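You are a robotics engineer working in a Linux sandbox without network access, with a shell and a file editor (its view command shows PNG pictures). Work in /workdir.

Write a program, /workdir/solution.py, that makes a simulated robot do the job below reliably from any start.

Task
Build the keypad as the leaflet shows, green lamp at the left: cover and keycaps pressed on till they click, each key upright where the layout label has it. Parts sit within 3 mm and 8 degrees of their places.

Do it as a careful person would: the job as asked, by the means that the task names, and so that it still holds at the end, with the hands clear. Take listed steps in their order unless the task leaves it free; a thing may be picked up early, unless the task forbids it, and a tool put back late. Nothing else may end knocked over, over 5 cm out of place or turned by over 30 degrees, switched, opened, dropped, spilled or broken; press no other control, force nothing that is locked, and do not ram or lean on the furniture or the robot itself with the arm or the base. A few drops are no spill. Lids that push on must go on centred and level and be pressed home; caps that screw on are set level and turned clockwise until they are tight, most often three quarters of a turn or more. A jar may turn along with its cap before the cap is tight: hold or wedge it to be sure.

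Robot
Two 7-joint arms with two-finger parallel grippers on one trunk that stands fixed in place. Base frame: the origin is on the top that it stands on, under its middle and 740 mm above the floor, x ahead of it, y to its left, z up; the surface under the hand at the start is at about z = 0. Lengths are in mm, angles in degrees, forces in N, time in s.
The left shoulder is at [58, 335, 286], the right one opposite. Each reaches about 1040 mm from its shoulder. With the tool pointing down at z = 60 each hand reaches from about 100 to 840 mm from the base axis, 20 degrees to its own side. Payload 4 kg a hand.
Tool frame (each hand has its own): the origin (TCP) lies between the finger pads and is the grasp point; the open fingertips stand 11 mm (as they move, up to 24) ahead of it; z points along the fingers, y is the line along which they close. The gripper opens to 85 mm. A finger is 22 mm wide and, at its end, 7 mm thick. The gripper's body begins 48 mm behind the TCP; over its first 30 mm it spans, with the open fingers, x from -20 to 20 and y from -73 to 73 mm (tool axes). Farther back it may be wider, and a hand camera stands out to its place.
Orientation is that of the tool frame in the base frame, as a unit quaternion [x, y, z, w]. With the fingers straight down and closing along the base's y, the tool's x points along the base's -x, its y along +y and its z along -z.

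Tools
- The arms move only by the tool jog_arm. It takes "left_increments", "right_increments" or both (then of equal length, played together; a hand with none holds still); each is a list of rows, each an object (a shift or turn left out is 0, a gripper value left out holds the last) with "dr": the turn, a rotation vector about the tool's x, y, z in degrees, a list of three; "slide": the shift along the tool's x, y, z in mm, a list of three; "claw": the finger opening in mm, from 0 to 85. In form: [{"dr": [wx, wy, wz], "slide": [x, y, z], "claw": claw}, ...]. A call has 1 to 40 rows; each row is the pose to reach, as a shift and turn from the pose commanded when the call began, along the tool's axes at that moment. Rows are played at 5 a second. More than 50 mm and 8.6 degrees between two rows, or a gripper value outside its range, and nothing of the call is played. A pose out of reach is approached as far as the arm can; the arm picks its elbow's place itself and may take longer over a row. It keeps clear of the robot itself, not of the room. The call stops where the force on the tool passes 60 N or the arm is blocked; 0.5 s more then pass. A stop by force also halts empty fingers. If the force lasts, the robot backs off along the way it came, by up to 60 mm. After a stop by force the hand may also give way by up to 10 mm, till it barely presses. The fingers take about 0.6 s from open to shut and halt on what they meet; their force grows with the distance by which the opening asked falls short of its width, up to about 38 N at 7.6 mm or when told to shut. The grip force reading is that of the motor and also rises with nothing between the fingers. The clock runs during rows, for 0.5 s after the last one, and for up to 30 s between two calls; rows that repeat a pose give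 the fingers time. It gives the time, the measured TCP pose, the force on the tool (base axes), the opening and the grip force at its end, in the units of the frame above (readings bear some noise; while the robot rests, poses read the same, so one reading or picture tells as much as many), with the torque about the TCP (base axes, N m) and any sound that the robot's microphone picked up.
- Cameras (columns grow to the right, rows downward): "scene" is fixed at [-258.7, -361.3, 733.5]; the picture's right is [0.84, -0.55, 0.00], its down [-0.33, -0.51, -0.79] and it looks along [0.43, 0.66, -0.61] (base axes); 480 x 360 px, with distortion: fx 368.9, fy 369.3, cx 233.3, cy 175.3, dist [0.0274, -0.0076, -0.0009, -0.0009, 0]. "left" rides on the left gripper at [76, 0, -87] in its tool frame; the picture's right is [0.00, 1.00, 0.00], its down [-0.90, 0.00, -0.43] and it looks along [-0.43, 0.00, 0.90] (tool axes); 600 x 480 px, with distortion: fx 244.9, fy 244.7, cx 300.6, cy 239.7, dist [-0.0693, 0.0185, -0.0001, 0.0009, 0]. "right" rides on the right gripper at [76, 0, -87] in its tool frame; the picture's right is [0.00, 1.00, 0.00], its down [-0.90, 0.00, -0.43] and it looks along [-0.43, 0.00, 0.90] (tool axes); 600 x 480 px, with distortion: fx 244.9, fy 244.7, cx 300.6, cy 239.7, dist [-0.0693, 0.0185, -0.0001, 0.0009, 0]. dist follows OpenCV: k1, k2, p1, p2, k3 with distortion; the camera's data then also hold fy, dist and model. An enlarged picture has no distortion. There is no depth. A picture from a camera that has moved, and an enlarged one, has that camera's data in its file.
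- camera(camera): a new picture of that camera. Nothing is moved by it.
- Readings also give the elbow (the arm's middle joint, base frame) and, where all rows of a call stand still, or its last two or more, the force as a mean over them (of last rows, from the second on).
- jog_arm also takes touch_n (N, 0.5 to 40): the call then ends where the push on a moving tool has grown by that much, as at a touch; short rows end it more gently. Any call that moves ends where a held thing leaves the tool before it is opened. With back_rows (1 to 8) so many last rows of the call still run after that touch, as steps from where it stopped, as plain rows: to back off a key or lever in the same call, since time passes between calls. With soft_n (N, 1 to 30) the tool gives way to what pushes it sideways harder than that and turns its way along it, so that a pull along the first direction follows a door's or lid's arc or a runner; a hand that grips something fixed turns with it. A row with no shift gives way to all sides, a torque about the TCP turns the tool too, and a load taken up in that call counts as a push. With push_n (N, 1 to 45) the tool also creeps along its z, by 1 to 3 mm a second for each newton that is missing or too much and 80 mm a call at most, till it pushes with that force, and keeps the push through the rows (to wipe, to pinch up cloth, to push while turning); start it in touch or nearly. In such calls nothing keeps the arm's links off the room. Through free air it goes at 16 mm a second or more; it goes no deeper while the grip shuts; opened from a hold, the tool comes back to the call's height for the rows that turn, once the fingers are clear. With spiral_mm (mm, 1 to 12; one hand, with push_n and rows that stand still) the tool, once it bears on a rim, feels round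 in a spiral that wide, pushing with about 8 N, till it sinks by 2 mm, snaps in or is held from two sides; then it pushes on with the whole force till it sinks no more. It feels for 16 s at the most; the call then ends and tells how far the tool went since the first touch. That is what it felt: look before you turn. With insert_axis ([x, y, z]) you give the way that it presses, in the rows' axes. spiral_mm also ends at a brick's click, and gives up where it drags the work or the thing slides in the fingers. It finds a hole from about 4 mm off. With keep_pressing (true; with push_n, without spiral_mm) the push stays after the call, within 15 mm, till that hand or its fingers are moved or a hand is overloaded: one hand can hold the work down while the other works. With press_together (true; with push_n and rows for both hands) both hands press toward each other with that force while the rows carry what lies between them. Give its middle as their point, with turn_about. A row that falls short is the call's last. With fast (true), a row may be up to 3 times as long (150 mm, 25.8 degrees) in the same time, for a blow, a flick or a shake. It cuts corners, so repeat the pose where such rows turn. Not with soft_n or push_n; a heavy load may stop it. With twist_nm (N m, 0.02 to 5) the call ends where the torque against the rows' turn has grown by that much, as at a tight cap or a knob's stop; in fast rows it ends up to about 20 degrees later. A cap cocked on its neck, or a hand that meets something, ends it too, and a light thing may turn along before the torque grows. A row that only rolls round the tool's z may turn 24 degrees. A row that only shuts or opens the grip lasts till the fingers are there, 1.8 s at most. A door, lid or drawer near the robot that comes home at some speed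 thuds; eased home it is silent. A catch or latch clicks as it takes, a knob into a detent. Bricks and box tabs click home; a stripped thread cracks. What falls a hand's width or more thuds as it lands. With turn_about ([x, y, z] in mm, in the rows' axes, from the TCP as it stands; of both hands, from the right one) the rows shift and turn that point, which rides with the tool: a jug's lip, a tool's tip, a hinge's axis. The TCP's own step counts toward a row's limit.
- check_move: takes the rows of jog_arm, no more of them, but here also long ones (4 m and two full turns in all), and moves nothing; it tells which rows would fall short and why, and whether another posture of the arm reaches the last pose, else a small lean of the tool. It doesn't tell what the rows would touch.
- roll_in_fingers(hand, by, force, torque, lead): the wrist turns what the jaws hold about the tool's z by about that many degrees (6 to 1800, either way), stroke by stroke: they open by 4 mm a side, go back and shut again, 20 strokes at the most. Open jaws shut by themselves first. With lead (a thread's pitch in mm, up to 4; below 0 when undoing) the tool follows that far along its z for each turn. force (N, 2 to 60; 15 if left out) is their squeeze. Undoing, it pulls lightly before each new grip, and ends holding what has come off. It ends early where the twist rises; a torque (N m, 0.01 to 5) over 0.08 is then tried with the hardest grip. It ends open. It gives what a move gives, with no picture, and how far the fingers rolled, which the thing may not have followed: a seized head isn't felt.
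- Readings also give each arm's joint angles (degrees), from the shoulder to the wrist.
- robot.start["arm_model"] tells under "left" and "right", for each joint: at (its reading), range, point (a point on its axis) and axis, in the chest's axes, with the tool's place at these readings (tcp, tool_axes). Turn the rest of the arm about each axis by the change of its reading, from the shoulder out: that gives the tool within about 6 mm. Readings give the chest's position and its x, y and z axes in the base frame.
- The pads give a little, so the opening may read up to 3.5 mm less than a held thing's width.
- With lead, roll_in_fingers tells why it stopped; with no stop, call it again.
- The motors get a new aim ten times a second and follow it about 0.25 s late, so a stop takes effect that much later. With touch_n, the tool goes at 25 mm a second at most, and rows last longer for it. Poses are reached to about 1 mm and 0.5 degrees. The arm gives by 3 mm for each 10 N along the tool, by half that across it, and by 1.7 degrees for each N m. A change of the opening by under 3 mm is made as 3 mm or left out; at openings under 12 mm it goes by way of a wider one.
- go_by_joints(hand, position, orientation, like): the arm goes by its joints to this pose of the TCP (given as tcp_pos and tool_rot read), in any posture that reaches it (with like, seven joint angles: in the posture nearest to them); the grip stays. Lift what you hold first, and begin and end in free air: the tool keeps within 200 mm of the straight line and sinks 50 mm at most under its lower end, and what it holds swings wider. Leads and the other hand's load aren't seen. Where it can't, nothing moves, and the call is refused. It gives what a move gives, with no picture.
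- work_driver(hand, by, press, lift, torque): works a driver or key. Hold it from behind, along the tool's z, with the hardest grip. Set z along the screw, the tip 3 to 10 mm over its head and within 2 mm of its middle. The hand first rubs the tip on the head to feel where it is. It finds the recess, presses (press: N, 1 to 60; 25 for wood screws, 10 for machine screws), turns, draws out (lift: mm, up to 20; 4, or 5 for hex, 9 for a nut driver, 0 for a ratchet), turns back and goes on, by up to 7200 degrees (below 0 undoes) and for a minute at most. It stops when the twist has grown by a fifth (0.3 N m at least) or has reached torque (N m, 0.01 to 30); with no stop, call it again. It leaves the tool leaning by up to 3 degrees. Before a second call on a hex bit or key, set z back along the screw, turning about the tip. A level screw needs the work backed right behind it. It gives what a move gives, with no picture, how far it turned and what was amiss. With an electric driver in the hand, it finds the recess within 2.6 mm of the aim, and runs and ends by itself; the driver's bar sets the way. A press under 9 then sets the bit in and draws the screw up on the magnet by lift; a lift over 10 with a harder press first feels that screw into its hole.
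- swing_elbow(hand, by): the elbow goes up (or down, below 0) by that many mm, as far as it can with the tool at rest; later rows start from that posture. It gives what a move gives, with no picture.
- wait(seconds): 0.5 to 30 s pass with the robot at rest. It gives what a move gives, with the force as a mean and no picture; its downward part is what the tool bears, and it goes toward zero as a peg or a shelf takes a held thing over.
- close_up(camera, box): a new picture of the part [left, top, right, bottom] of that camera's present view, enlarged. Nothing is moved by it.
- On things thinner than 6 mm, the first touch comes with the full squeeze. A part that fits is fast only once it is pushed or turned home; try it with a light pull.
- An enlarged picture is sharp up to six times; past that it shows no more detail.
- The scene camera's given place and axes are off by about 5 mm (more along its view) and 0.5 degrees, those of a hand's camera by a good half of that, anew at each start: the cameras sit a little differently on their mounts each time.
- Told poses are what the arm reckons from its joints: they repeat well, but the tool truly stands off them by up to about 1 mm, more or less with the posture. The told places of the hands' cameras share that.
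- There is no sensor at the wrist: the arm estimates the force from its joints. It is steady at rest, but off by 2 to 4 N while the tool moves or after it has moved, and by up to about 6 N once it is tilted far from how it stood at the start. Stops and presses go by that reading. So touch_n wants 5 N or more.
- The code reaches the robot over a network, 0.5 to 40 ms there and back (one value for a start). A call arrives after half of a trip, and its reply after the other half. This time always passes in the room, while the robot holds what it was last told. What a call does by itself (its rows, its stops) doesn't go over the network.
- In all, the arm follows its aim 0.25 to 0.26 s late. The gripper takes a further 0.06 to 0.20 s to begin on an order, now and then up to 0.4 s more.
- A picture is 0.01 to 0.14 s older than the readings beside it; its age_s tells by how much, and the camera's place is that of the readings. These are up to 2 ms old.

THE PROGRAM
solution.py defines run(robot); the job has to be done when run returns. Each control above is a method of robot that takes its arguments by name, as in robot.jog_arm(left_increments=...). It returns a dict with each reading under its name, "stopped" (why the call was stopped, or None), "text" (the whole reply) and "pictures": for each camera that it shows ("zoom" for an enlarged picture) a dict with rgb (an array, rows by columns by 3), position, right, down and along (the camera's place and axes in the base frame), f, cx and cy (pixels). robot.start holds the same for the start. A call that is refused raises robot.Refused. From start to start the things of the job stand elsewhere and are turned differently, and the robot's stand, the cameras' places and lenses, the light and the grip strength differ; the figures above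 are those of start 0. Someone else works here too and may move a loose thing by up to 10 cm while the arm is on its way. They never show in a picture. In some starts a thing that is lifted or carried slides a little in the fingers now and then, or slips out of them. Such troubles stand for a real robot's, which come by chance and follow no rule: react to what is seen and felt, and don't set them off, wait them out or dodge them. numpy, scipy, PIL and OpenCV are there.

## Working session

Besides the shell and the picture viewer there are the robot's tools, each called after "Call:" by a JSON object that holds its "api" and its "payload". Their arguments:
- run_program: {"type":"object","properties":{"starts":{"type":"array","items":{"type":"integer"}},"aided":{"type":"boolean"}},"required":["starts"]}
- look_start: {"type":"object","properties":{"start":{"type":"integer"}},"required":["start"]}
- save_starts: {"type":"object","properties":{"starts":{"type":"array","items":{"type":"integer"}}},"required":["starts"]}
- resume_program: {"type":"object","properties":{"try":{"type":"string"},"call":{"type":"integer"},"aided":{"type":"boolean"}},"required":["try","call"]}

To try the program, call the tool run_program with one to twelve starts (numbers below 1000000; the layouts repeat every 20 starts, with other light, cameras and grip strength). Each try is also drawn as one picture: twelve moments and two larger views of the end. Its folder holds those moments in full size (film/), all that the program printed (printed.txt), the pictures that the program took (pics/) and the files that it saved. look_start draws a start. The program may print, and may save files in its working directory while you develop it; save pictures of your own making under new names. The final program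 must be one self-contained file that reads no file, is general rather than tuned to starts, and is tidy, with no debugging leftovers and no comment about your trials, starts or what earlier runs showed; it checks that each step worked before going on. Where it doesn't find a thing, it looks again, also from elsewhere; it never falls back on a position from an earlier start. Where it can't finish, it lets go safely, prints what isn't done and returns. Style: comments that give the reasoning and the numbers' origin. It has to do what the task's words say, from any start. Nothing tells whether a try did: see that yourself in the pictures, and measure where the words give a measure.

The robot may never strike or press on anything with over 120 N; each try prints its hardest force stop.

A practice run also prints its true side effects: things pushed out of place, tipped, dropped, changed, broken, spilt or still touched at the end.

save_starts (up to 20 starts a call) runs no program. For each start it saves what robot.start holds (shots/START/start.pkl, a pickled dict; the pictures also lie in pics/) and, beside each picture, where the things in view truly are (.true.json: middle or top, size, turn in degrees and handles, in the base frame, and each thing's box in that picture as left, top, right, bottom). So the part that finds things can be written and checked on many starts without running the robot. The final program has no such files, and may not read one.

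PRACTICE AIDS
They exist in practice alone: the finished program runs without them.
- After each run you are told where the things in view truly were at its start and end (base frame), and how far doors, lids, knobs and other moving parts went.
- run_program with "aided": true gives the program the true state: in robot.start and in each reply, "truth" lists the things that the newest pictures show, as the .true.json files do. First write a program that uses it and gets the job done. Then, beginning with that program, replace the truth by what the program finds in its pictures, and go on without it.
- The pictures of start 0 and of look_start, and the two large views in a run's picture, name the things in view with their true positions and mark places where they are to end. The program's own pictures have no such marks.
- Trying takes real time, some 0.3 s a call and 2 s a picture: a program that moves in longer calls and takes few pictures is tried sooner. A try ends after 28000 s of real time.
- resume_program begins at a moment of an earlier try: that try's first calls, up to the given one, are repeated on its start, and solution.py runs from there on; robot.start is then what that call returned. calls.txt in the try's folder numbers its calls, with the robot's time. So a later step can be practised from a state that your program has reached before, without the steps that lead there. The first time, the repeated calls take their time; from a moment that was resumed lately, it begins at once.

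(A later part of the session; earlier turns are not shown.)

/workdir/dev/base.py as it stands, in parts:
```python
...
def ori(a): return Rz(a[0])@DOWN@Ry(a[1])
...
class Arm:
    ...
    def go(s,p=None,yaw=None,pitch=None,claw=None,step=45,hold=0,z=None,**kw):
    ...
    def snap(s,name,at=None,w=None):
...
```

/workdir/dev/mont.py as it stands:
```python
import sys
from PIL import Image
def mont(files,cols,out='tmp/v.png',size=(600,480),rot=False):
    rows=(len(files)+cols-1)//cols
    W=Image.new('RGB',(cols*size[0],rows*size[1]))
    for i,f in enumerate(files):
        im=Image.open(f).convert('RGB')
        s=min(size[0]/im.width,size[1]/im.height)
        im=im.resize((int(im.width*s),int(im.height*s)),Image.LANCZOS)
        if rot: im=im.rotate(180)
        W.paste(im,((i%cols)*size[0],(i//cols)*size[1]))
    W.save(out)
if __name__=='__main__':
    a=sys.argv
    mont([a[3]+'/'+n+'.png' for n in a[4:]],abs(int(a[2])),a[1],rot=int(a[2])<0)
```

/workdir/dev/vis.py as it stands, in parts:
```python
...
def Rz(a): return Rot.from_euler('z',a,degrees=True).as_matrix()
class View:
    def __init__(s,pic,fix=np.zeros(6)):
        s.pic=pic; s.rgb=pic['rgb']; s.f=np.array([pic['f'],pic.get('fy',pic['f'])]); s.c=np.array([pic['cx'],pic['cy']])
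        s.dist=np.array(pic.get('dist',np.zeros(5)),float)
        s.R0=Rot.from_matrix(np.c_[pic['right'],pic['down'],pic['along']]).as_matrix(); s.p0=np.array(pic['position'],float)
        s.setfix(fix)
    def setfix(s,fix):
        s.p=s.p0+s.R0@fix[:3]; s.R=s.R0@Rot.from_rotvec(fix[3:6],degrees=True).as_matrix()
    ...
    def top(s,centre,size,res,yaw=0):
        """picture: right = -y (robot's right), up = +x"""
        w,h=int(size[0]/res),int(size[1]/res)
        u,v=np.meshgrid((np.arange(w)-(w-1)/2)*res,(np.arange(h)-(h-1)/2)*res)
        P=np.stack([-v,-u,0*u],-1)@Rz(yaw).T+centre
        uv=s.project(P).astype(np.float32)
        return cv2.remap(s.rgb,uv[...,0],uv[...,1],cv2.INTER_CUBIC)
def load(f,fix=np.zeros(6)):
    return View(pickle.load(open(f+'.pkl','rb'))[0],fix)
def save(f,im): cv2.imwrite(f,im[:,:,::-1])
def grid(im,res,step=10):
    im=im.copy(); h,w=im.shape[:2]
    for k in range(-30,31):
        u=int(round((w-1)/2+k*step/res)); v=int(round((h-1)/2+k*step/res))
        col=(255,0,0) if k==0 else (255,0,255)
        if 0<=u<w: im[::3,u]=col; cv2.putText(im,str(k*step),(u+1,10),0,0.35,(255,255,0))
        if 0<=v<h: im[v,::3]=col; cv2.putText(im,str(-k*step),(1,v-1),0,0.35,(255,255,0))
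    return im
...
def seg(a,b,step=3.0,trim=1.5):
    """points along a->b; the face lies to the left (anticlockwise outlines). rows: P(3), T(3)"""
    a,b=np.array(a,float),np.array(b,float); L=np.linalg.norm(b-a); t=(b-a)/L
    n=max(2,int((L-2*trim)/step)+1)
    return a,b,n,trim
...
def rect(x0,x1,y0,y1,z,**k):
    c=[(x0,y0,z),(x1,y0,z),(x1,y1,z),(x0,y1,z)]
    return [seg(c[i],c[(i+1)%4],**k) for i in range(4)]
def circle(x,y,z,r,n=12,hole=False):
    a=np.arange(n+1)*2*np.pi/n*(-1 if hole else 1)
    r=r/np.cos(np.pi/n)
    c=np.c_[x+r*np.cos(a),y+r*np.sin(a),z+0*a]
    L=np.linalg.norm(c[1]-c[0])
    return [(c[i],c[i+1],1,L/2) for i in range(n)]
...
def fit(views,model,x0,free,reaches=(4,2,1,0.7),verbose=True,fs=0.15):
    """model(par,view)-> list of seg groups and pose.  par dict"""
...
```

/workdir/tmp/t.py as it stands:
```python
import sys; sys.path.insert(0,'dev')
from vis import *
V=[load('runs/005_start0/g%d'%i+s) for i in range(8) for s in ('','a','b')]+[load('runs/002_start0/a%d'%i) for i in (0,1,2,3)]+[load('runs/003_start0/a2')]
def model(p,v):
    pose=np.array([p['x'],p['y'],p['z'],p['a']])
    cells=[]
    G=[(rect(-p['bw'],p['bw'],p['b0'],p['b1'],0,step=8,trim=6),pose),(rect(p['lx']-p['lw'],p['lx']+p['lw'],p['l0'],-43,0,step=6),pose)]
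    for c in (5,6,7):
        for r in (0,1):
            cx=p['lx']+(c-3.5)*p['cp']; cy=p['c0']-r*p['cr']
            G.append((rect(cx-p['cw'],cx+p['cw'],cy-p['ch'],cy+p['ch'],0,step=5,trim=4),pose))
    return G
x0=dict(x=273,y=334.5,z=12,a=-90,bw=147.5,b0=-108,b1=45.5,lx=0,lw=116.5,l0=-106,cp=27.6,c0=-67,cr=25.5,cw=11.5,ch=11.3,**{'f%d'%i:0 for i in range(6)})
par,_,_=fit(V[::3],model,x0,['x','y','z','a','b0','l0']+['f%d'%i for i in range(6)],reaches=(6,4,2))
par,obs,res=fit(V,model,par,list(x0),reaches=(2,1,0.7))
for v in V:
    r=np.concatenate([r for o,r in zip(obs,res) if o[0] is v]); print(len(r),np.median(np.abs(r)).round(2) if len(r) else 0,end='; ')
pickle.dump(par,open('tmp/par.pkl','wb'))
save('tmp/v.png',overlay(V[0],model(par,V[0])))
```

View /workdir/tmp/v.png

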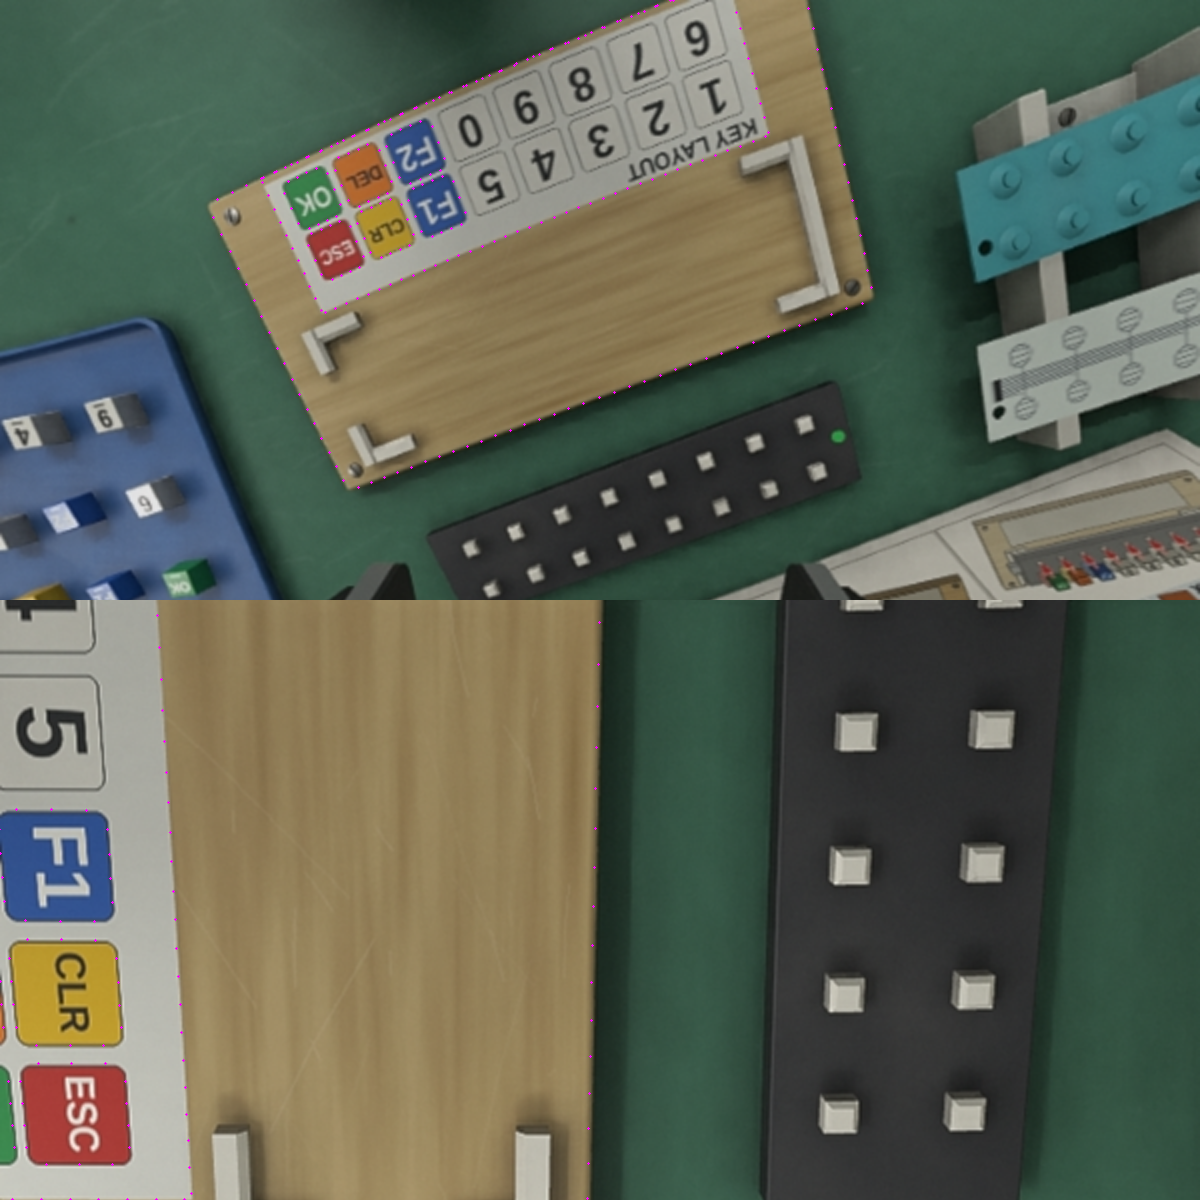

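```bash
cd /workdir; sed -i "s/s.c=np.array(\[pic\['cx'\],pic\['cy'\]\])/s.c=np.array([pic['cx'],pic['cy']])-0.5/" dev/vis.py
cat > tmp/t2.py <<'EOF'
import sys; sys.path.insert(0,'dev')
exec(open('tmp/t.py').read().split('par,_,_=')[0])
par=pickle.load(open('tmp/par.pkl','rb')); par['l0']=-105.5
par,obs,res=fit(V,model,par,list(x0),reaches=(1.2,0.7))
pickle.dump(par,open('tmp/par2.pkl','wb'))
fix=np.array([par['f%d'%i] for i in range(6)])
for v in V:
    v.setfix(fix)
    p,o,r=fit([v],model,par,['x','y'],reaches=(1.5,0.7),verbose=False)
    r=np.concatenate(r)
    print(round(v.f[0]),'dx %.2f dy %.2f'%(p['x']-par['x'],p['y']-par['y']),len(r),np.median(np.abs(r)).round(2),end=' | ')
c=lambda u,v,z: np.array([par['x']+v,par['y']-u,z])
ims=[]
for n,u in (('005_start0/g2a',-115),('005_start0/g4a',-115),('005_start0/g2b',115),('005_start0/g4b',115)):
    v=load('runs/'+n,fix); ims.append(grid(v.top(c(u,0,18),(48,90),0.1),0.1,5))
save('tmp/v.png',np.hstack(ims))
EOF
python3 tmp/t2.py
```

```text
1.2 3923 med 0.161
0.7 3759 med 0.155
{'x': 275.98, 'y': 337.7, 'z': 11.53, 'a': -90.02, 'bw': 144.01, 'b0': -108.3, 'b1': 43.42, 'lx': 0.09, 'lw': 113.92, 'l0': -105.03, 'cp': 26.99, 'c0': -66.66, 'cr': 24.66, 'cw': 11.49, 'ch': 11.18, 'f0': 0.31, 'f1': 0.08, 'f2': 9.25, 'f3': -0.05, 'f4': 0.24, 'f5': -0.1}
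245 dx -0.16 dy -0.07 254 0.07 | 694 dx 0.06 dy 0.12 32 0.03 | 703 dx 0.02 dy -0.02 39 0.03 | 245 dx 0.26 dy 0.06 233 0.12 | 694 dx -0.12 dy 0.05 30 0.04 | 704 dx -0.26 dy 0.30 43 0.05 | 245 dx 0.07 dy 0.01 253 0.1 | 676 dx -0.06 dy 0.16 49 0.11 | 716 dx -0.01 dy 0.11 93 0.06 | 245 dx -0.02 dy 0.10 259 0.17 | 675 dx -0.10 dy 0.32 44 0.08 | 717 dx -0.01 dy 0.15 122 0.08 | 245 dx 0.05 dy -0.05 258 0.25 | 690 dx -0.08 dy -0.27 27 0.02 | 692 dx -0.13 dy 0.19 29 0.03 | 245 dx -0.23 dy -0.05 236 0.14 | 690 dx 0.02 dy -0.09 25 0.02 | 693 dx -0.02 dy 0.18 29 0.01 | 245 dx -0.09 dy -0.11 260 0.15 | 715 dx -0.08 dy -0.12 61 0.06 | 674 dx 0.06 dy 0.01 100 0.08 | 245 dx 0.00 dy 0.16 254 0.18 | 716 dx -0.01 dy -0.24 77 0.1 | 672 dx -0.01 dy 0.23 58 0.07 | 245 dx 0.17 dy 0.06 252 0.18 | 465 dx 0.15 dy -0.09 274 0.1 | 245 dx 0.12 dy 0.12 55 0.08 | 465 dx 0.09 dy 0.18 39 0.03 | 245 dx -0.02 dy -0.11 272 0.12 | 
```

View /workdir/tmp/v.png

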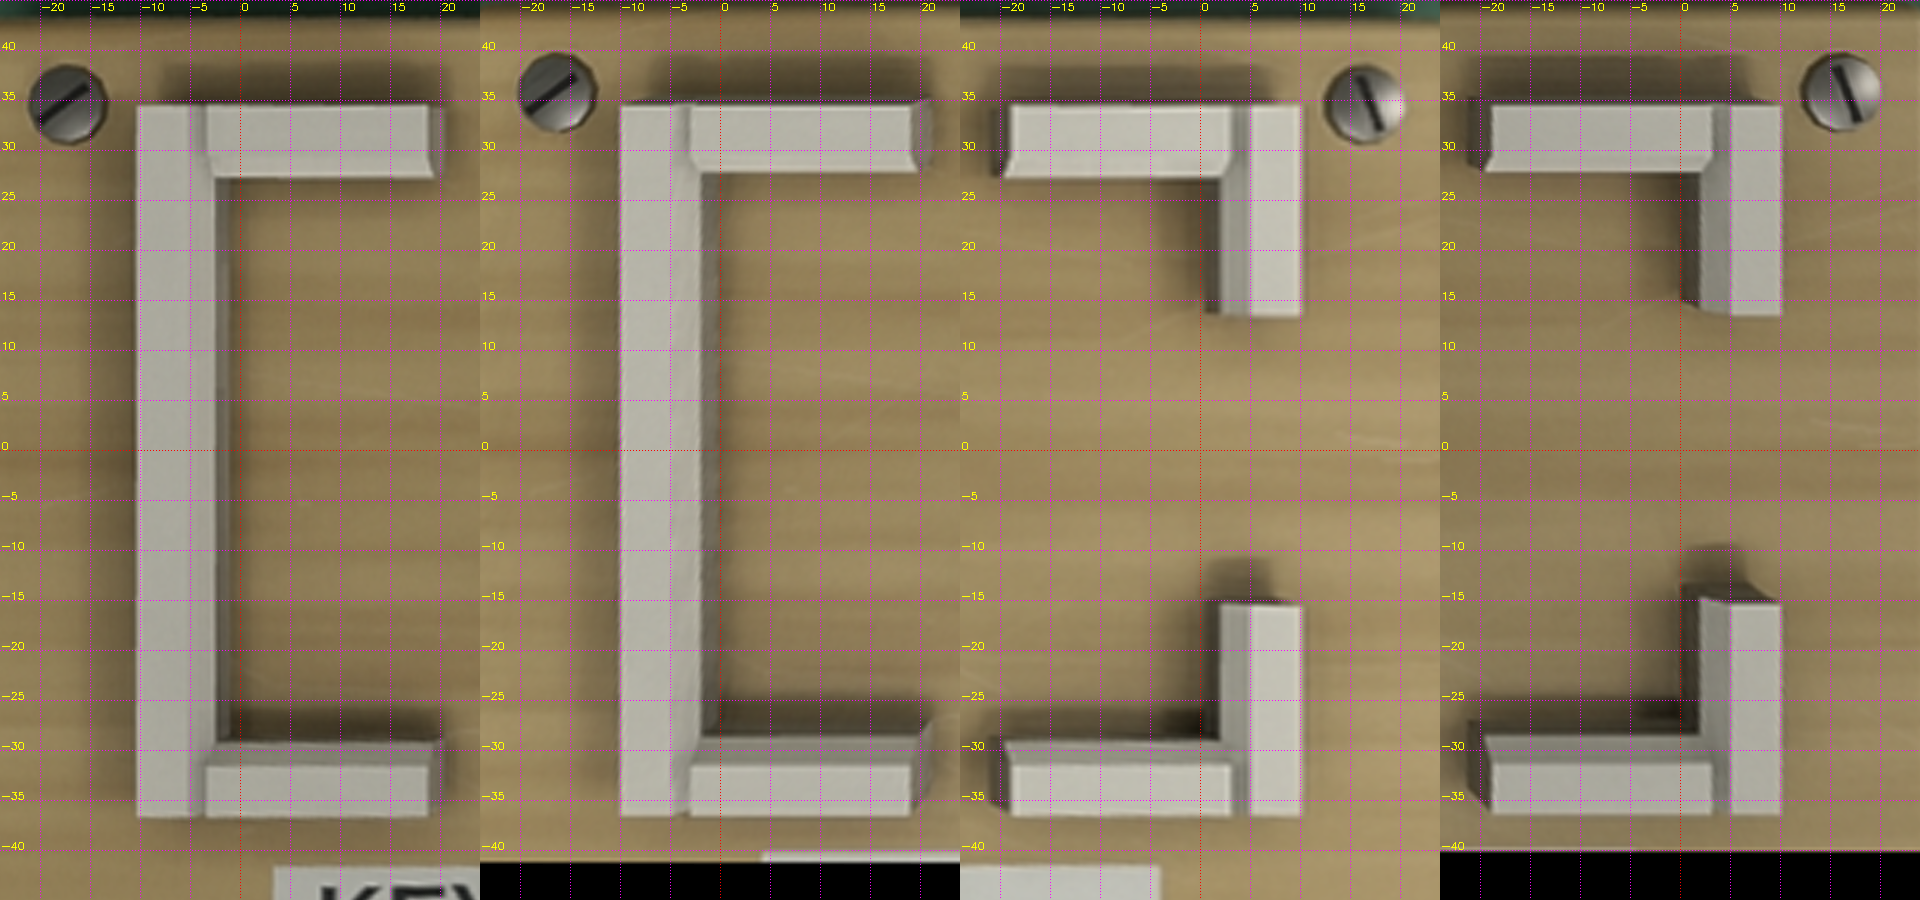

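```bash
cd /workdir; cat > tmp/t3.py <<'EOF'
import sys; sys.path.insert(0,'dev')
from vis import *
par=pickle.load(open('tmp/par2.pkl','rb'))
F={k:par[k] for k in par if k[0]=='f'}
fix=np.array([par['f%d'%i] for i in range(6)])
def pose(p): return np.array([p['x'],p['y'],p['z'],p['a']])
# sheets
V=[load('runs/005_start0/r%d'%i+s) for i in range(3) for s in ('','a','b')]+[load('runs/003_start0/'+n) for n in ('a3','r0','r1')]
def sheet(p,v): return [(rect(-p['l'],p['l'],-p['w'],p['w'],0,step=5)+circle(-p['hx'],p['hy'],0,p['hr'],hole=True)+circle(p['hx2'],p['hy'],0,p['hr'],hole=True),pose(p))]
for x0 in (dict(x=382,y=630,z=28.5,a=-91),dict(x=300,y=634,z=29,a=-89)):
    x0.update(l=114.5,w=24.5,hx=109,hx2=109,hy=12,hr=3.2)
    p,_,_=fit(V,sheet,{**x0,**F},list(x0),reaches=(3,2,1,0.7))
# plate
V=[load('runs/005_start0/p%d'%i+s) for i in range(3) for s in ('','a','b')]+[load('runs/003_start0/'+n) for n in ('a4','p0','p1')]
def plate(p,v): 
    l,w,t,tw=p['l'],p['w'],p['t'],p['tw']
    c=[(-l,-w),(l,-w),(l,-tw),(t,-tw),(t,tw),(l,tw),(l,w),(-l,w)]
    return [([seg(c[i]+(0,),c[(i+1)%8]+(0,)) for i in range(8)],pose(p))]
x0=dict(x=39.5,y=630.2,z=6,a=105,l=118,w=28,t=130,tw=10)
p,_,_=fit(V,plate,{**x0,**F},list(x0),reaches=(3,2,1,0.7))
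c=lambda u,v,z: np.array([p['x'],p['y'],0])+Rz(p['a'])@[u,v,z]
ims=[]
for n,u in (('003_start0/p0',110),('005_start0/p1a',110),('003_start0/p1',-110),('005_start0/p1b',-110)):
    v=load('runs/'+n,fix); ims.append(grid(v.top(c(u,0,p['z']),(48,66),0.1,p['a']+90),0.1,5))
A=np.hstack(ims)
# cover
V=[load('runs/005_start0/g%d'%i+s) for i in range(8) for s in ('a','b')]+[load('runs/003_start0/'+n) for n in ('c0','c1','l0','l1','l2')]
def cover(p,v): return [(rect(-p['l'],p['l'],-p['w'],p['w'],0,step=5),pose(p))]
x0=dict(x=384,y=339,z=7,a=-89,l=118,w=28)
p,_,_=fit(V,cover,{**x0,**F},list(x0),reaches=(2,1,0.7))
ims=[]
for n,u,z in (('003_start0/c0',-100,15.5),('003_start0/l2',-100,15.5),('005_start0/g4a',-100,15.5),('005_start0/g4a',-100,7.5)):
    v=load('runs/'+n,fix); ims.append(grid(v.top(c(u,0,z),(48,66),0.1,p['a']+90),0.1,5))
save('tmp/v.png',np.vstack([A,np.hstack(ims)]))
EOF
python3 tmp/t3.py
```

```text
3 1053 med 0.17
2 1055 med 0.15
1 1056 med 0.142
0.7 1053 med 0.138
{'x': 381.96, 'y': 630.45, 'z': 28.41, 'a': -91.0, 'l': 114.32, 'w': 24.62, 'hx': 107.63, 'hx2': 107.75, 'hy': 11.0, 'hr': 3.32}
3 1050 med 0.157
2 1074 med 0.146
1 1100 med 0.139
0.7 1105 med 0.137
{'x': 300.25, 'y': 634.47, 'z': 29.21, 'a': -88.96, 'l': 114.29, 'w': 24.56, 'hx': 107.63, 'hx2': 107.81, 'hy': 10.9, 'hr': 3.4}
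3 1388 med 0.145
2 1407 med 0.128
1 1411 med 0.119
0.7 1407 med 0.122
{'x': 39.84, 'y': 629.93, 'z': 7.56, 'a': 104.52, 'l': 117.23, 'w': 27.74, 't': 129.02, 'tw': 7.75}
2 982 med 0.14
1 1002 med 0.132
0.7 973 med 0.115
{'x': 383.69, 'y': 338.88, 'z': 9.41, 'a': -88.72, 'l': 117.57, 'w': 27.75}
```

View /workdir/tmp/v.png

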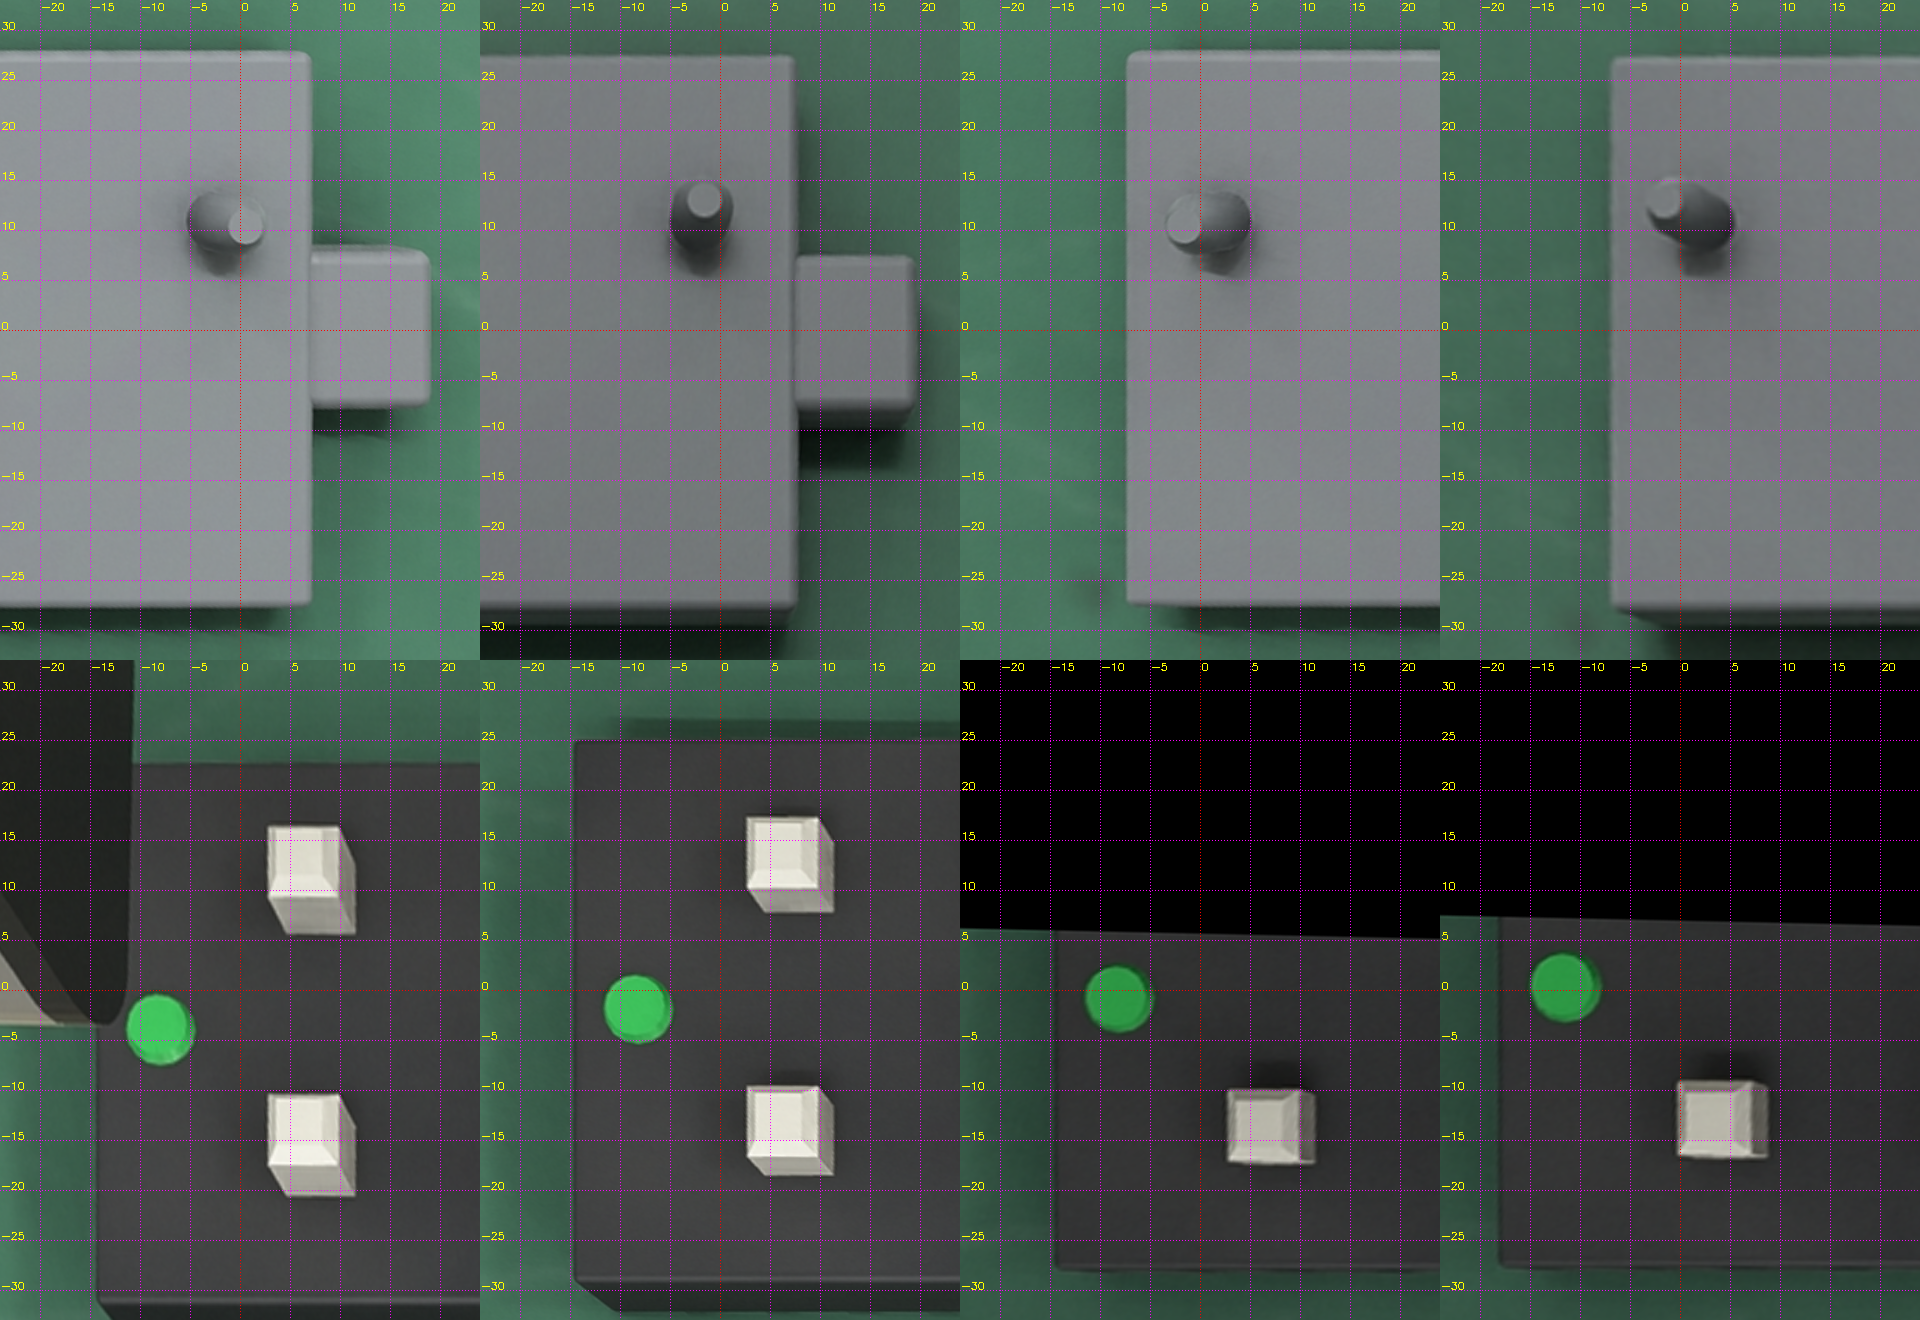

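```bash
cd /workdir; cat dev/base.py > solution.py; cat >> solution.py <<'EOF'
def run(robot):
    L=Arm(robot,'left')
    J=np.array([274.98,337.7,0])
    def settle(p):
        for i in range(2):
            e=np.array(p)-L.pose()[0]
            if np.abs(e[:2]).max()<0.3: break
            L.go(L.p+[e[0],e[1],0],hold=1)
    def job(name,c,a,u,zgrip,w0,w1,zplace,flip,rise,push=None):
        yaw=a-180*flip; yp=-90-180*flip
        if yaw-np.degrees(np.arctan2(c[1]-330,c[0]-60))<-355: yaw+=360
        g=np.array([*c,0])+Rz(a)@[u,0,0]
        L.go(z=150); L.go(g+[0,0,150],yaw,0,claw=w0)
        L.go(g+[0,0,zgrip+25]); L.go(g+[0,0,zgrip],step=8,hold=1); settle(g+[0,0,zgrip])
        L.snap(name+'0')
        L.go(claw=w1,hold=3)
        L.snap(name+'1')
        L.go(z=zgrip+10,step=5); L.go(z=100)
        L.snap(name+'2')
        t=J+Rz(-90)@[u,0,0]
        if name=='plate': L.go([250,520,100],(yaw+yp)/2)
        L.go(t+[0,0,100],yp)
        L.go(z=zplace+rise,step=20,hold=1); settle(t)
        L.snap(name+'3')
        L.go(z=zplace-2,step=0.7,touch_n=6)
        L.snap(name+'4')
        if push:
            for i in range(4): L.go(z=L.p[2]-2,step=1,hold=1)
            L.go(z=L.p[2]+6,step=2)
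        L.go(claw=w0-6,hold=2)
        L.go(z=zplace+15,step=5); L.go(z=130)
        L.snap(name+'5')
    job('plate',(39.84,629.93),104.52,0,21,70,45,33,1,12)
    job('circ',(381.96,630.45),-91,22,28+21.3-3,64,46,20+21.3-3+3,1,12)
    job('dome',(300.25,634.47),-88.96,22,28+21.3-3,64,46,20+21.3-3+3,1,12)
    job('cover',(383.69,338.88),-88.72,0,22,70,45,22+22,1,14,True)
EOF
```

```text
(no output)
```

Call:
{"api": "run_program", "payload": {"starts": [0], "aided": true}}

```text
start 0: the program ran to its end; ended at 106 s after 97 calls; force stops 0; side effects: none; picture: runs/006_start0/film.png
truly, at the start (base frame, mm): keypad back plate middle [38.0, 636.0, 7.0], turned 105.0 degrees; keypad circuit sheet middle [382.0, 630.0, 28.0], turned -91.0 degrees; rubber dome sheet middle [300.0, 634.0, 31.0], turned -89.0 degrees; keypad cover middle [384.0, 339.0, 8.0], turned -89.0 degrees; keycap middle [263.0, -65.0, 12.0], turned -99.0 degrees; keycap middle [216.0, -59.0, 12.0], turned -93.0 degrees; keycap middle [314.0, -71.0, 12.0], turned -96.0 degrees; keycap middle [229.0, 44.0, 12.0], turned -101.0 degrees; keycap middle [361.0, -80.0, 12.0], turned -96.0 degrees; keycap middle [326.0, 26.0, 12.0], turned -93.0 degrees; keycap middle [319.0, -23.0, 12.0], turned -95.0 degrees; keycap middle [222.0, -6.0, 12.0], turned -99.0 degrees; keycap middle [285.0, 86.0, 12.0], turned -94.0 degrees; keycap middle [383.0, 71.0, 12.0], turned -95.0 degrees; keycap middle [272.0, -15.0, 12.0], turned -102.0 degrees; keycap middle [237.0, 92.0, 12.0], turned -98.0 degrees
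truly, at the end (base frame, mm): keypad back plate middle [275.0, 332.0, 19.0], turned -90.0 degrees; keypad circuit sheet middle [382.0, 630.0, 28.0], turned -91.0 degrees; rubber dome sheet middle [300.0, 634.0, 31.0], turned -89.0 degrees; keypad cover middle [391.0, 267.0, 8.0], turned -89.0 degrees; keycap middle [263.0, -65.0, 12.0], turned -99.0 degrees; keycap middle [216.0, -59.0, 12.0], turned -93.0 degrees; keycap middle [314.0, -71.0, 12.0], turned -96.0 degrees; keycap middle [229.0, 44.0, 12.0], turned -101.0 degrees; keycap middle [361.0, -80.0, 12.0], turned -96.0 degrees; keycap middle [326.0, 26.0, 12.0], turned -93.0 degrees; keycap middle [319.0, -23.0, 12.0], turned -95.0 degrees; keycap middle [222.0, -6.0, 12.0], turned -99.0 degrees; keycap middle [285.0, 86.0, 12.0], turned -94.0 degrees; keycap middle [383.0, 71.0, 12.0], turned -95.0 degrees; keycap middle [272.0, -15.0, 12.0], turned -102.0 degrees; keycap middle [237.0, 92.0, 12.0], turned -98.0 degrees
0.8, 1.3] M [0.15, -0.01, -0.01] w 70.0 0.0 t 84.0  
l go [379.77 339.04  22.  ] [-268.72    0.  ] -> [383.6 339.3  47. ] aerr [-0.01  0.81 -0.15] F [-0.4, -0.9, 1.2] M [0.17, -0.04, -0.01] w 45.2 0.1 t 85.6  
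l go [379.77 339.04  32.  ] [-268.72    0.  ] -> [384.  339.6  56.9] aerr [-0.01  0.81 -0.15] F [0.0, -1.1, 0.1] M [0.03, 0.09, 0.02] w 45.2 0.0 t 86.5  
l go [379.77 339.04 100.  ] [-268.72    0.  ] -> [384.9 339.6 125.4] aerr [-0.01  0.81 -0.15] F [-3.2, -1.9, 0.5] M [-0.01, -0.47, -0.04] w 45.2 0.1 t 87.6  
l go [274.98 337.7  100.  ] [-270.    0.] -> [279.5 338.5 126.9] aerr [0.16 0.65 0.32] F [0.5, -1.1, 1.4] M [0.04, 0.1, 0.06] w 45.2 0.2 t 88.7  
l go [274.98 337.7   58.  ] [-270.    0.] -> [279.5 338.2  84.5] aerr [ 0.08  0.89 -0.16] F [-1.9, -0.7, 1.8] M [-0.06, -0.27, 0.27] w 45.2 0.0 t 90.0  
l go [270.46 337.2   58.  ] [-270.    0.] -> [274.9 338.2  84.4] aerr [ 0.16  0.81 -0.16] F [2.1, -1.6, 1.2] M [0.15, 0.36, 0.07] w 45.2 0.1 t 90.9  
l go [270.54 336.7   58.  ] [-270.    0.] -> [275.1 336.7  84.5] aerr [ 0.08  0.89 -0.16] F [0.4, 0.4, 2.2] M [-0.03, 0.26, -0.01] w 45.2 0.1 t 91.8  
l go [270.54 336.7   42.  ] [-270.    0.] -> [274.8 337.1  68.6] aerr [ 0.08  0.89 -0.16] F [-1.0, -0.5, 4.1] M [0.02, -0.27, 0.13] w 45.2 0.1 t 97.0  
l go [270.54 336.7   40.  ] [-270.    0.] -> [275.1 336.9  66.6] aerr [ 0.08  0.89 -0.16] F [-0.1, -0.2, 2.6] M [-0.08, 0.05, 0.16] w 45.2 0.0 t 98.1  
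l go [270.54 336.7   38.  ] [-270.    0.] -> [274.8 337.1  64.3] aerr [ 0.08  0.89 -0.16] F [-1.4, 0.1, 2.2] M [-0.13, -0.15, 0.15] w 45.2 0.0 t 99.2  
l go [270.54 336.7   36.  ] [-270.    0.] -> [275.1 336.9  62.3] aerr [ 0.08  0.89 -0.16] F [-1.7, -0.5, 4.2] M [-0.11, -0.34, 0.3] w 45.2 0.1 t 100.3  
l go [270.54 336.7   34.  ] [-270.    0.] -> [274.8 336.9  60.2] aerr [ 0.08  0.89 -0.16] F [-1.1, -0.1, 2.5] M [-0.07, -0.23, 0.04] w 45.2 0.0 t 101.4  
l go [270.54 336.7   40.  ] [-270.    0.] -> [274.8 337.3  66.7] aerr [ 0.16  0.81 -0.16] F [-0.8, -0.9, 0.5] M [-0.01, 0.02, 0.07] w 45.2 0.0 t 102.5  
l go [270.54 336.7   40.  ] [-270.    0.] -> [274.9 337.3  66.7] aerr [ 0.16  0.81 -0.16] F [-0.8, -1.0, 0.5] M [-0.01, 0.04, 0.05] w 64.1 0.1 t 104.0  
l go [270.54 336.7   59.  ] [-270.    0.] -> [274.3 337.4  85.7] aerr [ 0.08  0.73 -0.16] F [-1.1, -1.6, -0.4] M [0.14, -0.15, -0.16] w 64.1 0.1 t 105.3  
l go [270.54 336.7  130.  ] [-270.    0.] -> [275.6 337.9 156.6] aerr [ 0.08  0.73 -0.16] F [-1.3, -0.8, 0.0] M [0.04, -0.15, -0.08] w 64.1 0.0 t 106.2
```

```bash
cd /workdir; head -42 runs/006_start0/printed.txt | sed 's/  */ /g; s/ M \[[^]]*\]//; s/aerr \[[^]]*\]//' | cut -c1-190;  python3 dev/mont.py tmp/v.png 4 runs/006_start0 plate0 plate2 plate3 plate5 circ0 circ1 cover0 cover5; python3 -c "
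from PIL import Image
Image.open('tmp/v.png').resize((1800,720)).save('tmp/v.png')"
```

```text
l go [423.6 621.7 150. ] [-0. 0.] -> [423.6 621.4 150.3]  F [-0.8, -0.7, 2.2] w 85.1 0.2 t 1.4 
l go [ 39.84 629.93 150. ] [-75.48 0. ] -> [ 39.4 629.7 150.4]  F [0.7, 0.3, 2.1] w 70.4 0.1 t 4.1 
l go [ 39.84 629.93 46. ] [-75.48 0. ] -> [ 40.4 629.5 45.7]  F [-1.1, -0.4, 2.2] w 70.4 0.2 t 5.3 
l go [ 39.84 629.93 21. ] [-75.48 0. ] -> [ 39.4 630.2 21.2]  F [-1.8, -1.7, 2.8] w 70.4 0.0 t 6.8 
l go [ 40.28 629.66 21. ] [-75.48 0. ] -> [ 40.2 629.6 21.4]  F [-2.0, 0.4, 1.8] w 70.4 0.0 t 7.7 
l go [ 39.92 629.99 21. ] [-75.48 0. ] -> [ 39.5 630. 20.9]  F [-1.3, -0.3, 2.6] w 70.4 0.0 t 8.6 
l go [ 39.92 629.99 21. ] [-75.48 0. ] -> [ 39.7 630.1 21. ]  F [-2.6, -0.2, 1.9] w 56.0 36.9 t 10.4 
l go [ 39.92 629.99 31. ] [-75.48 0. ] -> [ 39.6 629.3 31. ]  F [-0.6, -0.4, -0.7] w 56.0 37.3 t 11.3 
l go [ 39.92 629.99 100. ] [-75.48 0. ] -> [ 40.3 629.9 100.5]  F [-0.1, 0.7, 1.1] w 56.0 37.2 t 12.4 
l go [250. 520. 100.] [-172.74 0. ] -> [250.1 519.4 100.2]  F [-1.0, -0.3, -1.1] w 56.0 36.8 t 15.5 
l go [274.98 337.7 100. ] [-270. 0.] -> [274. 337.7 101. ]  F [-0.7, 0.9, -0.6] w 56.0 36.8 t 18.6 
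l go [274.98 337.7 45. ] [-270. 0.] -> [276.3 337.8 64.2]  F [-2.4, -0.5, 0.8] w 56.0 37.3 t 20.4 
l go [273.66 337.6 45. ] [-270. 0.] -> [275.5 337.4 64.5]  F [-0.6, 0.2, 1.3] w 56.0 37.2 t 21.3 
l go [273.14 337.9 45. ] [-270. 0.] -> [274.4 338.1 64. ]  F [-1.4, -0.8, 0.9] w 56.0 36.8 t 23.0 
l go [273.14 337.9 31. ] [-270. 0.] -> [276.9 338.3 57.1]  F [-2.6, -0.6, -0.4] w 56.0 37.5 t 26.7 
l go [273.14 337.9 31. ] [-270. 0.] -> [276.8 338.3 57. ]  F [-2.7, -0.7, 0.4] w 64.1 0.0 t 28.0 
l go [273.14 337.9 48. ] [-270. 0.] -> [276.7 337.7 74.7]  F [-1.0, -1.1, -0.6] w 64.1 0.1 t 29.3 
l go [273.14 337.9 130. ] [-270. 0.] -> [278. 337.9 156.5]  F [-0.6, -0.5, 1.4] w 64.1 0.0 t 30.2 
l go [273.14 337.9 150. ] [-270. 0.] -> [278.4 338.5 176.5]  F [-1.7, -1.3, 1.0] w 64.1 0.0 t 31.0 
l go [381.58 608.45 150. ] [-271. 0.] -> [386.5 608.7 174.5]  F [-2.7, -2.0, 1.1] w 64.1 0.1 t 32.9 
l go [381.58 608.45 71.3 ] [-271. 0.] -> [385.9 608.1 95.9]  F [-0.3, 0.2, 2.9] w 64.1 0.0 t 33.8 
l go [381.58 608.45 46.3 ] [-271. 0.] -> [386.3 607.9 70.9]  F [-1.4, -0.6, 3.7] w 64.1 0.1 t 35.3 
l go [376.85 609.01 46.3 ] [-271. 0.] -> [380.6 609. 71. ]  F [-0.8, -1.3, 1.5] w 64.1 0.0 t 36.2 
l go [377.83 608.46 46.3 ] [-271. 0.] -> [381.5 608.6 71.1]  F [-1.5, -0.6, 2.6] w 64.1 0.1 t 37.1 
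l go [377.83 608.46 46.3 ] [-271. 0.] -> [381.5 608.6 71. ]  F [-1.5, -0.5, 2.6] w 46.1 0.1 t 38.6 
l go [377.83 608.46 56.3 ] [-271. 0.] -> [381.5 608.5 81.1]  F [-0.4, -0.8, 0.1] w 46.1 0.0 t 39.6 
l go [377.83 608.46 100. ] [-271. 0.] -> [383.1 608.8 125.5]  F [-0.5, 0.9, 0.6] w 46.1 0.0 t 40.4 
l go [274.98 315.7 100. ] [-270. 0.] -> [280.1 315.3 126.5]  F [-0.9, -0.6, 1.7] w 46.1 0.0 t 43.1 
l go [274.98 315.7 53.3 ] [-270. 0.] -> [279.4 316.2 80.5]  F [-1.3, -0.2, 2.3] w 46.1 0.0 t 45.2 
l go [270.56 315.2 53.3 ] [-270. 0.] -> [274.6 315.9 80. ]  F [-0.7, 0.9, 2.6] w 46.1 0.1 t 46.1 
l go [270.94 315. 53.3 ] [-270. 0.] -> [274.7 315.8 79.9]  F [-0.6, 0.8, 2.5] w 46.1 0.1 t 47.0 
l go [270.94 315. 39.3 ] [-270. 0.] -> [275.3 315.2 65.9]  F [0.3, 0.0, 2.8] w 46.1 0.1 t 51.5 
l go [270.94 315. 39.3 ] [-270. 0.] -> [275.3 315.2 65.8]  F [0.2, 0.1, 2.8] w 58.0 0.1 t 52.9 
l go [270.94 315. 56.3 ] [-270. 0.] -> [274.6 315.2 83.1]  F [0.9, -0.8, 1.2] w 58.0 0.0 t 54.2 
l go [270.94 315. 130. ] [-270. 0.] -> [276.7 315.6 157.2]  F [0.6, -0.3, 1.0] w 58.0 0.1 t 55.1 
l go [270.94 315. 150. ] [-270. 0.] -> [276.9 315.5 176.5]  F [-1.4, -1.5, 1.2] w 58.0 0.1 t 55.9 
l go [300.65 612.47 150. ] [-268.96 0. ] -> [305.7 613. 176.4]  F [-1.8, -2.6, -1.2] w 64.1 0.1 t 57.8 
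l go [300.65 612.47 71.3 ] [-268.96 0. ] -> [305.6 612.4 97.3]  F [-2.1, -0.2, 3.1] w 64.1 0.1 t 58.7 
l go [300.65 612.47 46.3 ] [-268.96 0. ] -> [305.1 612.6 71.8]  F [-0.3, -1.0, 3.7] w 64.1 0.1 t 60.2 
l go [296.2 612.35 46.3 ] [-268.96 0. ] -> [300.7 612.9 72.1]  F [0.6, -1.2, 2.0] w 64.1 0.1 t 61.1 
l go [296.15 611.92 46.3 ] [-268.96 0. ] -> [300.8 612.8 72. ]  F [0.6, -1.0, 2.0] w 64.1 0.1 t 62.0 
l go [296.15 611.92 46.3 ] [-268.96 0. ] -> [300.7 612.8 72. ]  F [0.5, -1.0, 2.0] w 46.1 0.1 t 63.5 
```

View /workdir/tmp/v.png

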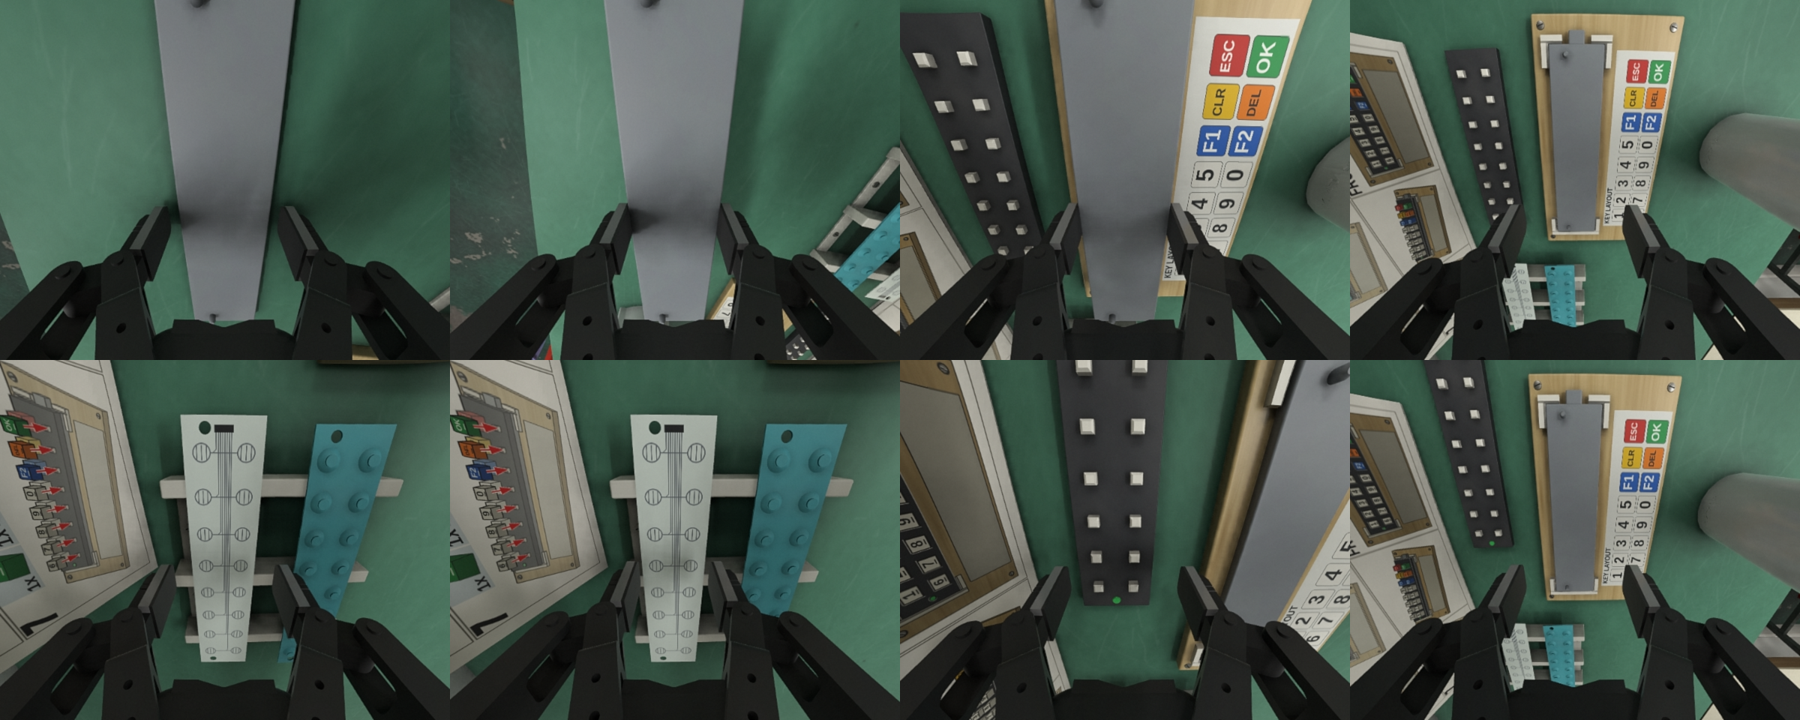

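```bash
cd /workdir; cat dev/base.py > solution.py; cat >> solution.py <<'EOF'
def run(robot):
    L=Arm(robot,'left'); R=Arm(robot,'right')
    def chk(A,way):
        rows=[{'slide':(A.R.T@(np.array(q,float)-A.p)).tolist(),'dr':Rot.from_matrix(A.R.T@ori(b)).as_rotvec(degrees=True).tolist()} for q,b in way]
        r=robot.check_move(**{A.h+'_increments':rows})
        print(A.h,way[-1],'\n    ',{k:v for k,v in r.items() if k not in('truth','pictures','text')} if len(r['text'])<0 else '',r['text'][:600])
    L.go([330,400,200],-180)
    for x in (275,290,300):
        chk(L,[([x,338,150],[-270,0]),([x,338,33],[-270,0])])
    chk(L,[([275,298,150],[-270,-15]),([275,298,33],[-270,-15])])
    chk(L,[([275,298,150],[-270,15]),([275,298,33],[-270,15])])
    chk(L,[([261,338,150],[-180,-10]),([261,338,60],[-180,-10])])
    chk(L,[([200,338,150],[-180,-25]),([200,338,35],[-180,-25])])
    chk(L,[([160,338,150],[-180,-35]),([160,338,35],[-180,-35])])
    chk(L,[([330,100,150],[-180,0]),([100,0,150],[-180,0]),([100,0,35],[-180,0])])
    chk(L,[([330,100,150],[-180,0]),([60,-30,150],[-180,0]),([60,-30,35],[-180,0])])
    chk(L,[([330,100,150],[-180,0]),([376,5,316],[-180,0])])
    chk(L,[([330,100,150],[-90,0]),([330,100,150],[0,0]),([330,100,150],[60,0])])
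    R.go([350,-300,330],-90); R.go([300,-600,330],-180)
    chk(L,[([330,100,150],[-180,0]),([155,-350,150],[-180,0]),([155,-350,35],[-180,0])])
    chk(L,[([330,100,150],[-180,0]),([300,-350,150],[-180,0]),([300,-350,35],[-180,0])])
    chk(L,[([330,100,150],[-180,0]),([300,-370,150],[-180,0]),([300,-370,35],[-180,0])])
    chk(L,[([330,100,150],[-90,20]),([330,-440,150],[-90,20]),([330,-440,35],[-90,20])])
    chk(R,[([170,-420,200],[-180,-25]),([170,-420,35],[-180,-25])])
    chk(R,[([170,-420,200],[-180,-15]),([170,-420,35],[-180,-15])])
    r=L.go([275,338,120],-270); r=L.go([275,338,45],-270); print(r['text']); print(r.keys())
    r=robot.check_move(left_increments=[{'slide':[0,0,-50]}]); print(r)
    L.go(z=200)
    L.go([300,340,250],-270,0); L.snap('a0')
    L.go([400,700,330],-90,-35); L.snap('a1')
    L.go([200,340,330],-180,-45); L.snap('a2')
    L.go([250,150,300],-150,-20); L.snap('a3')
EOF
```

```text
(no output)
```

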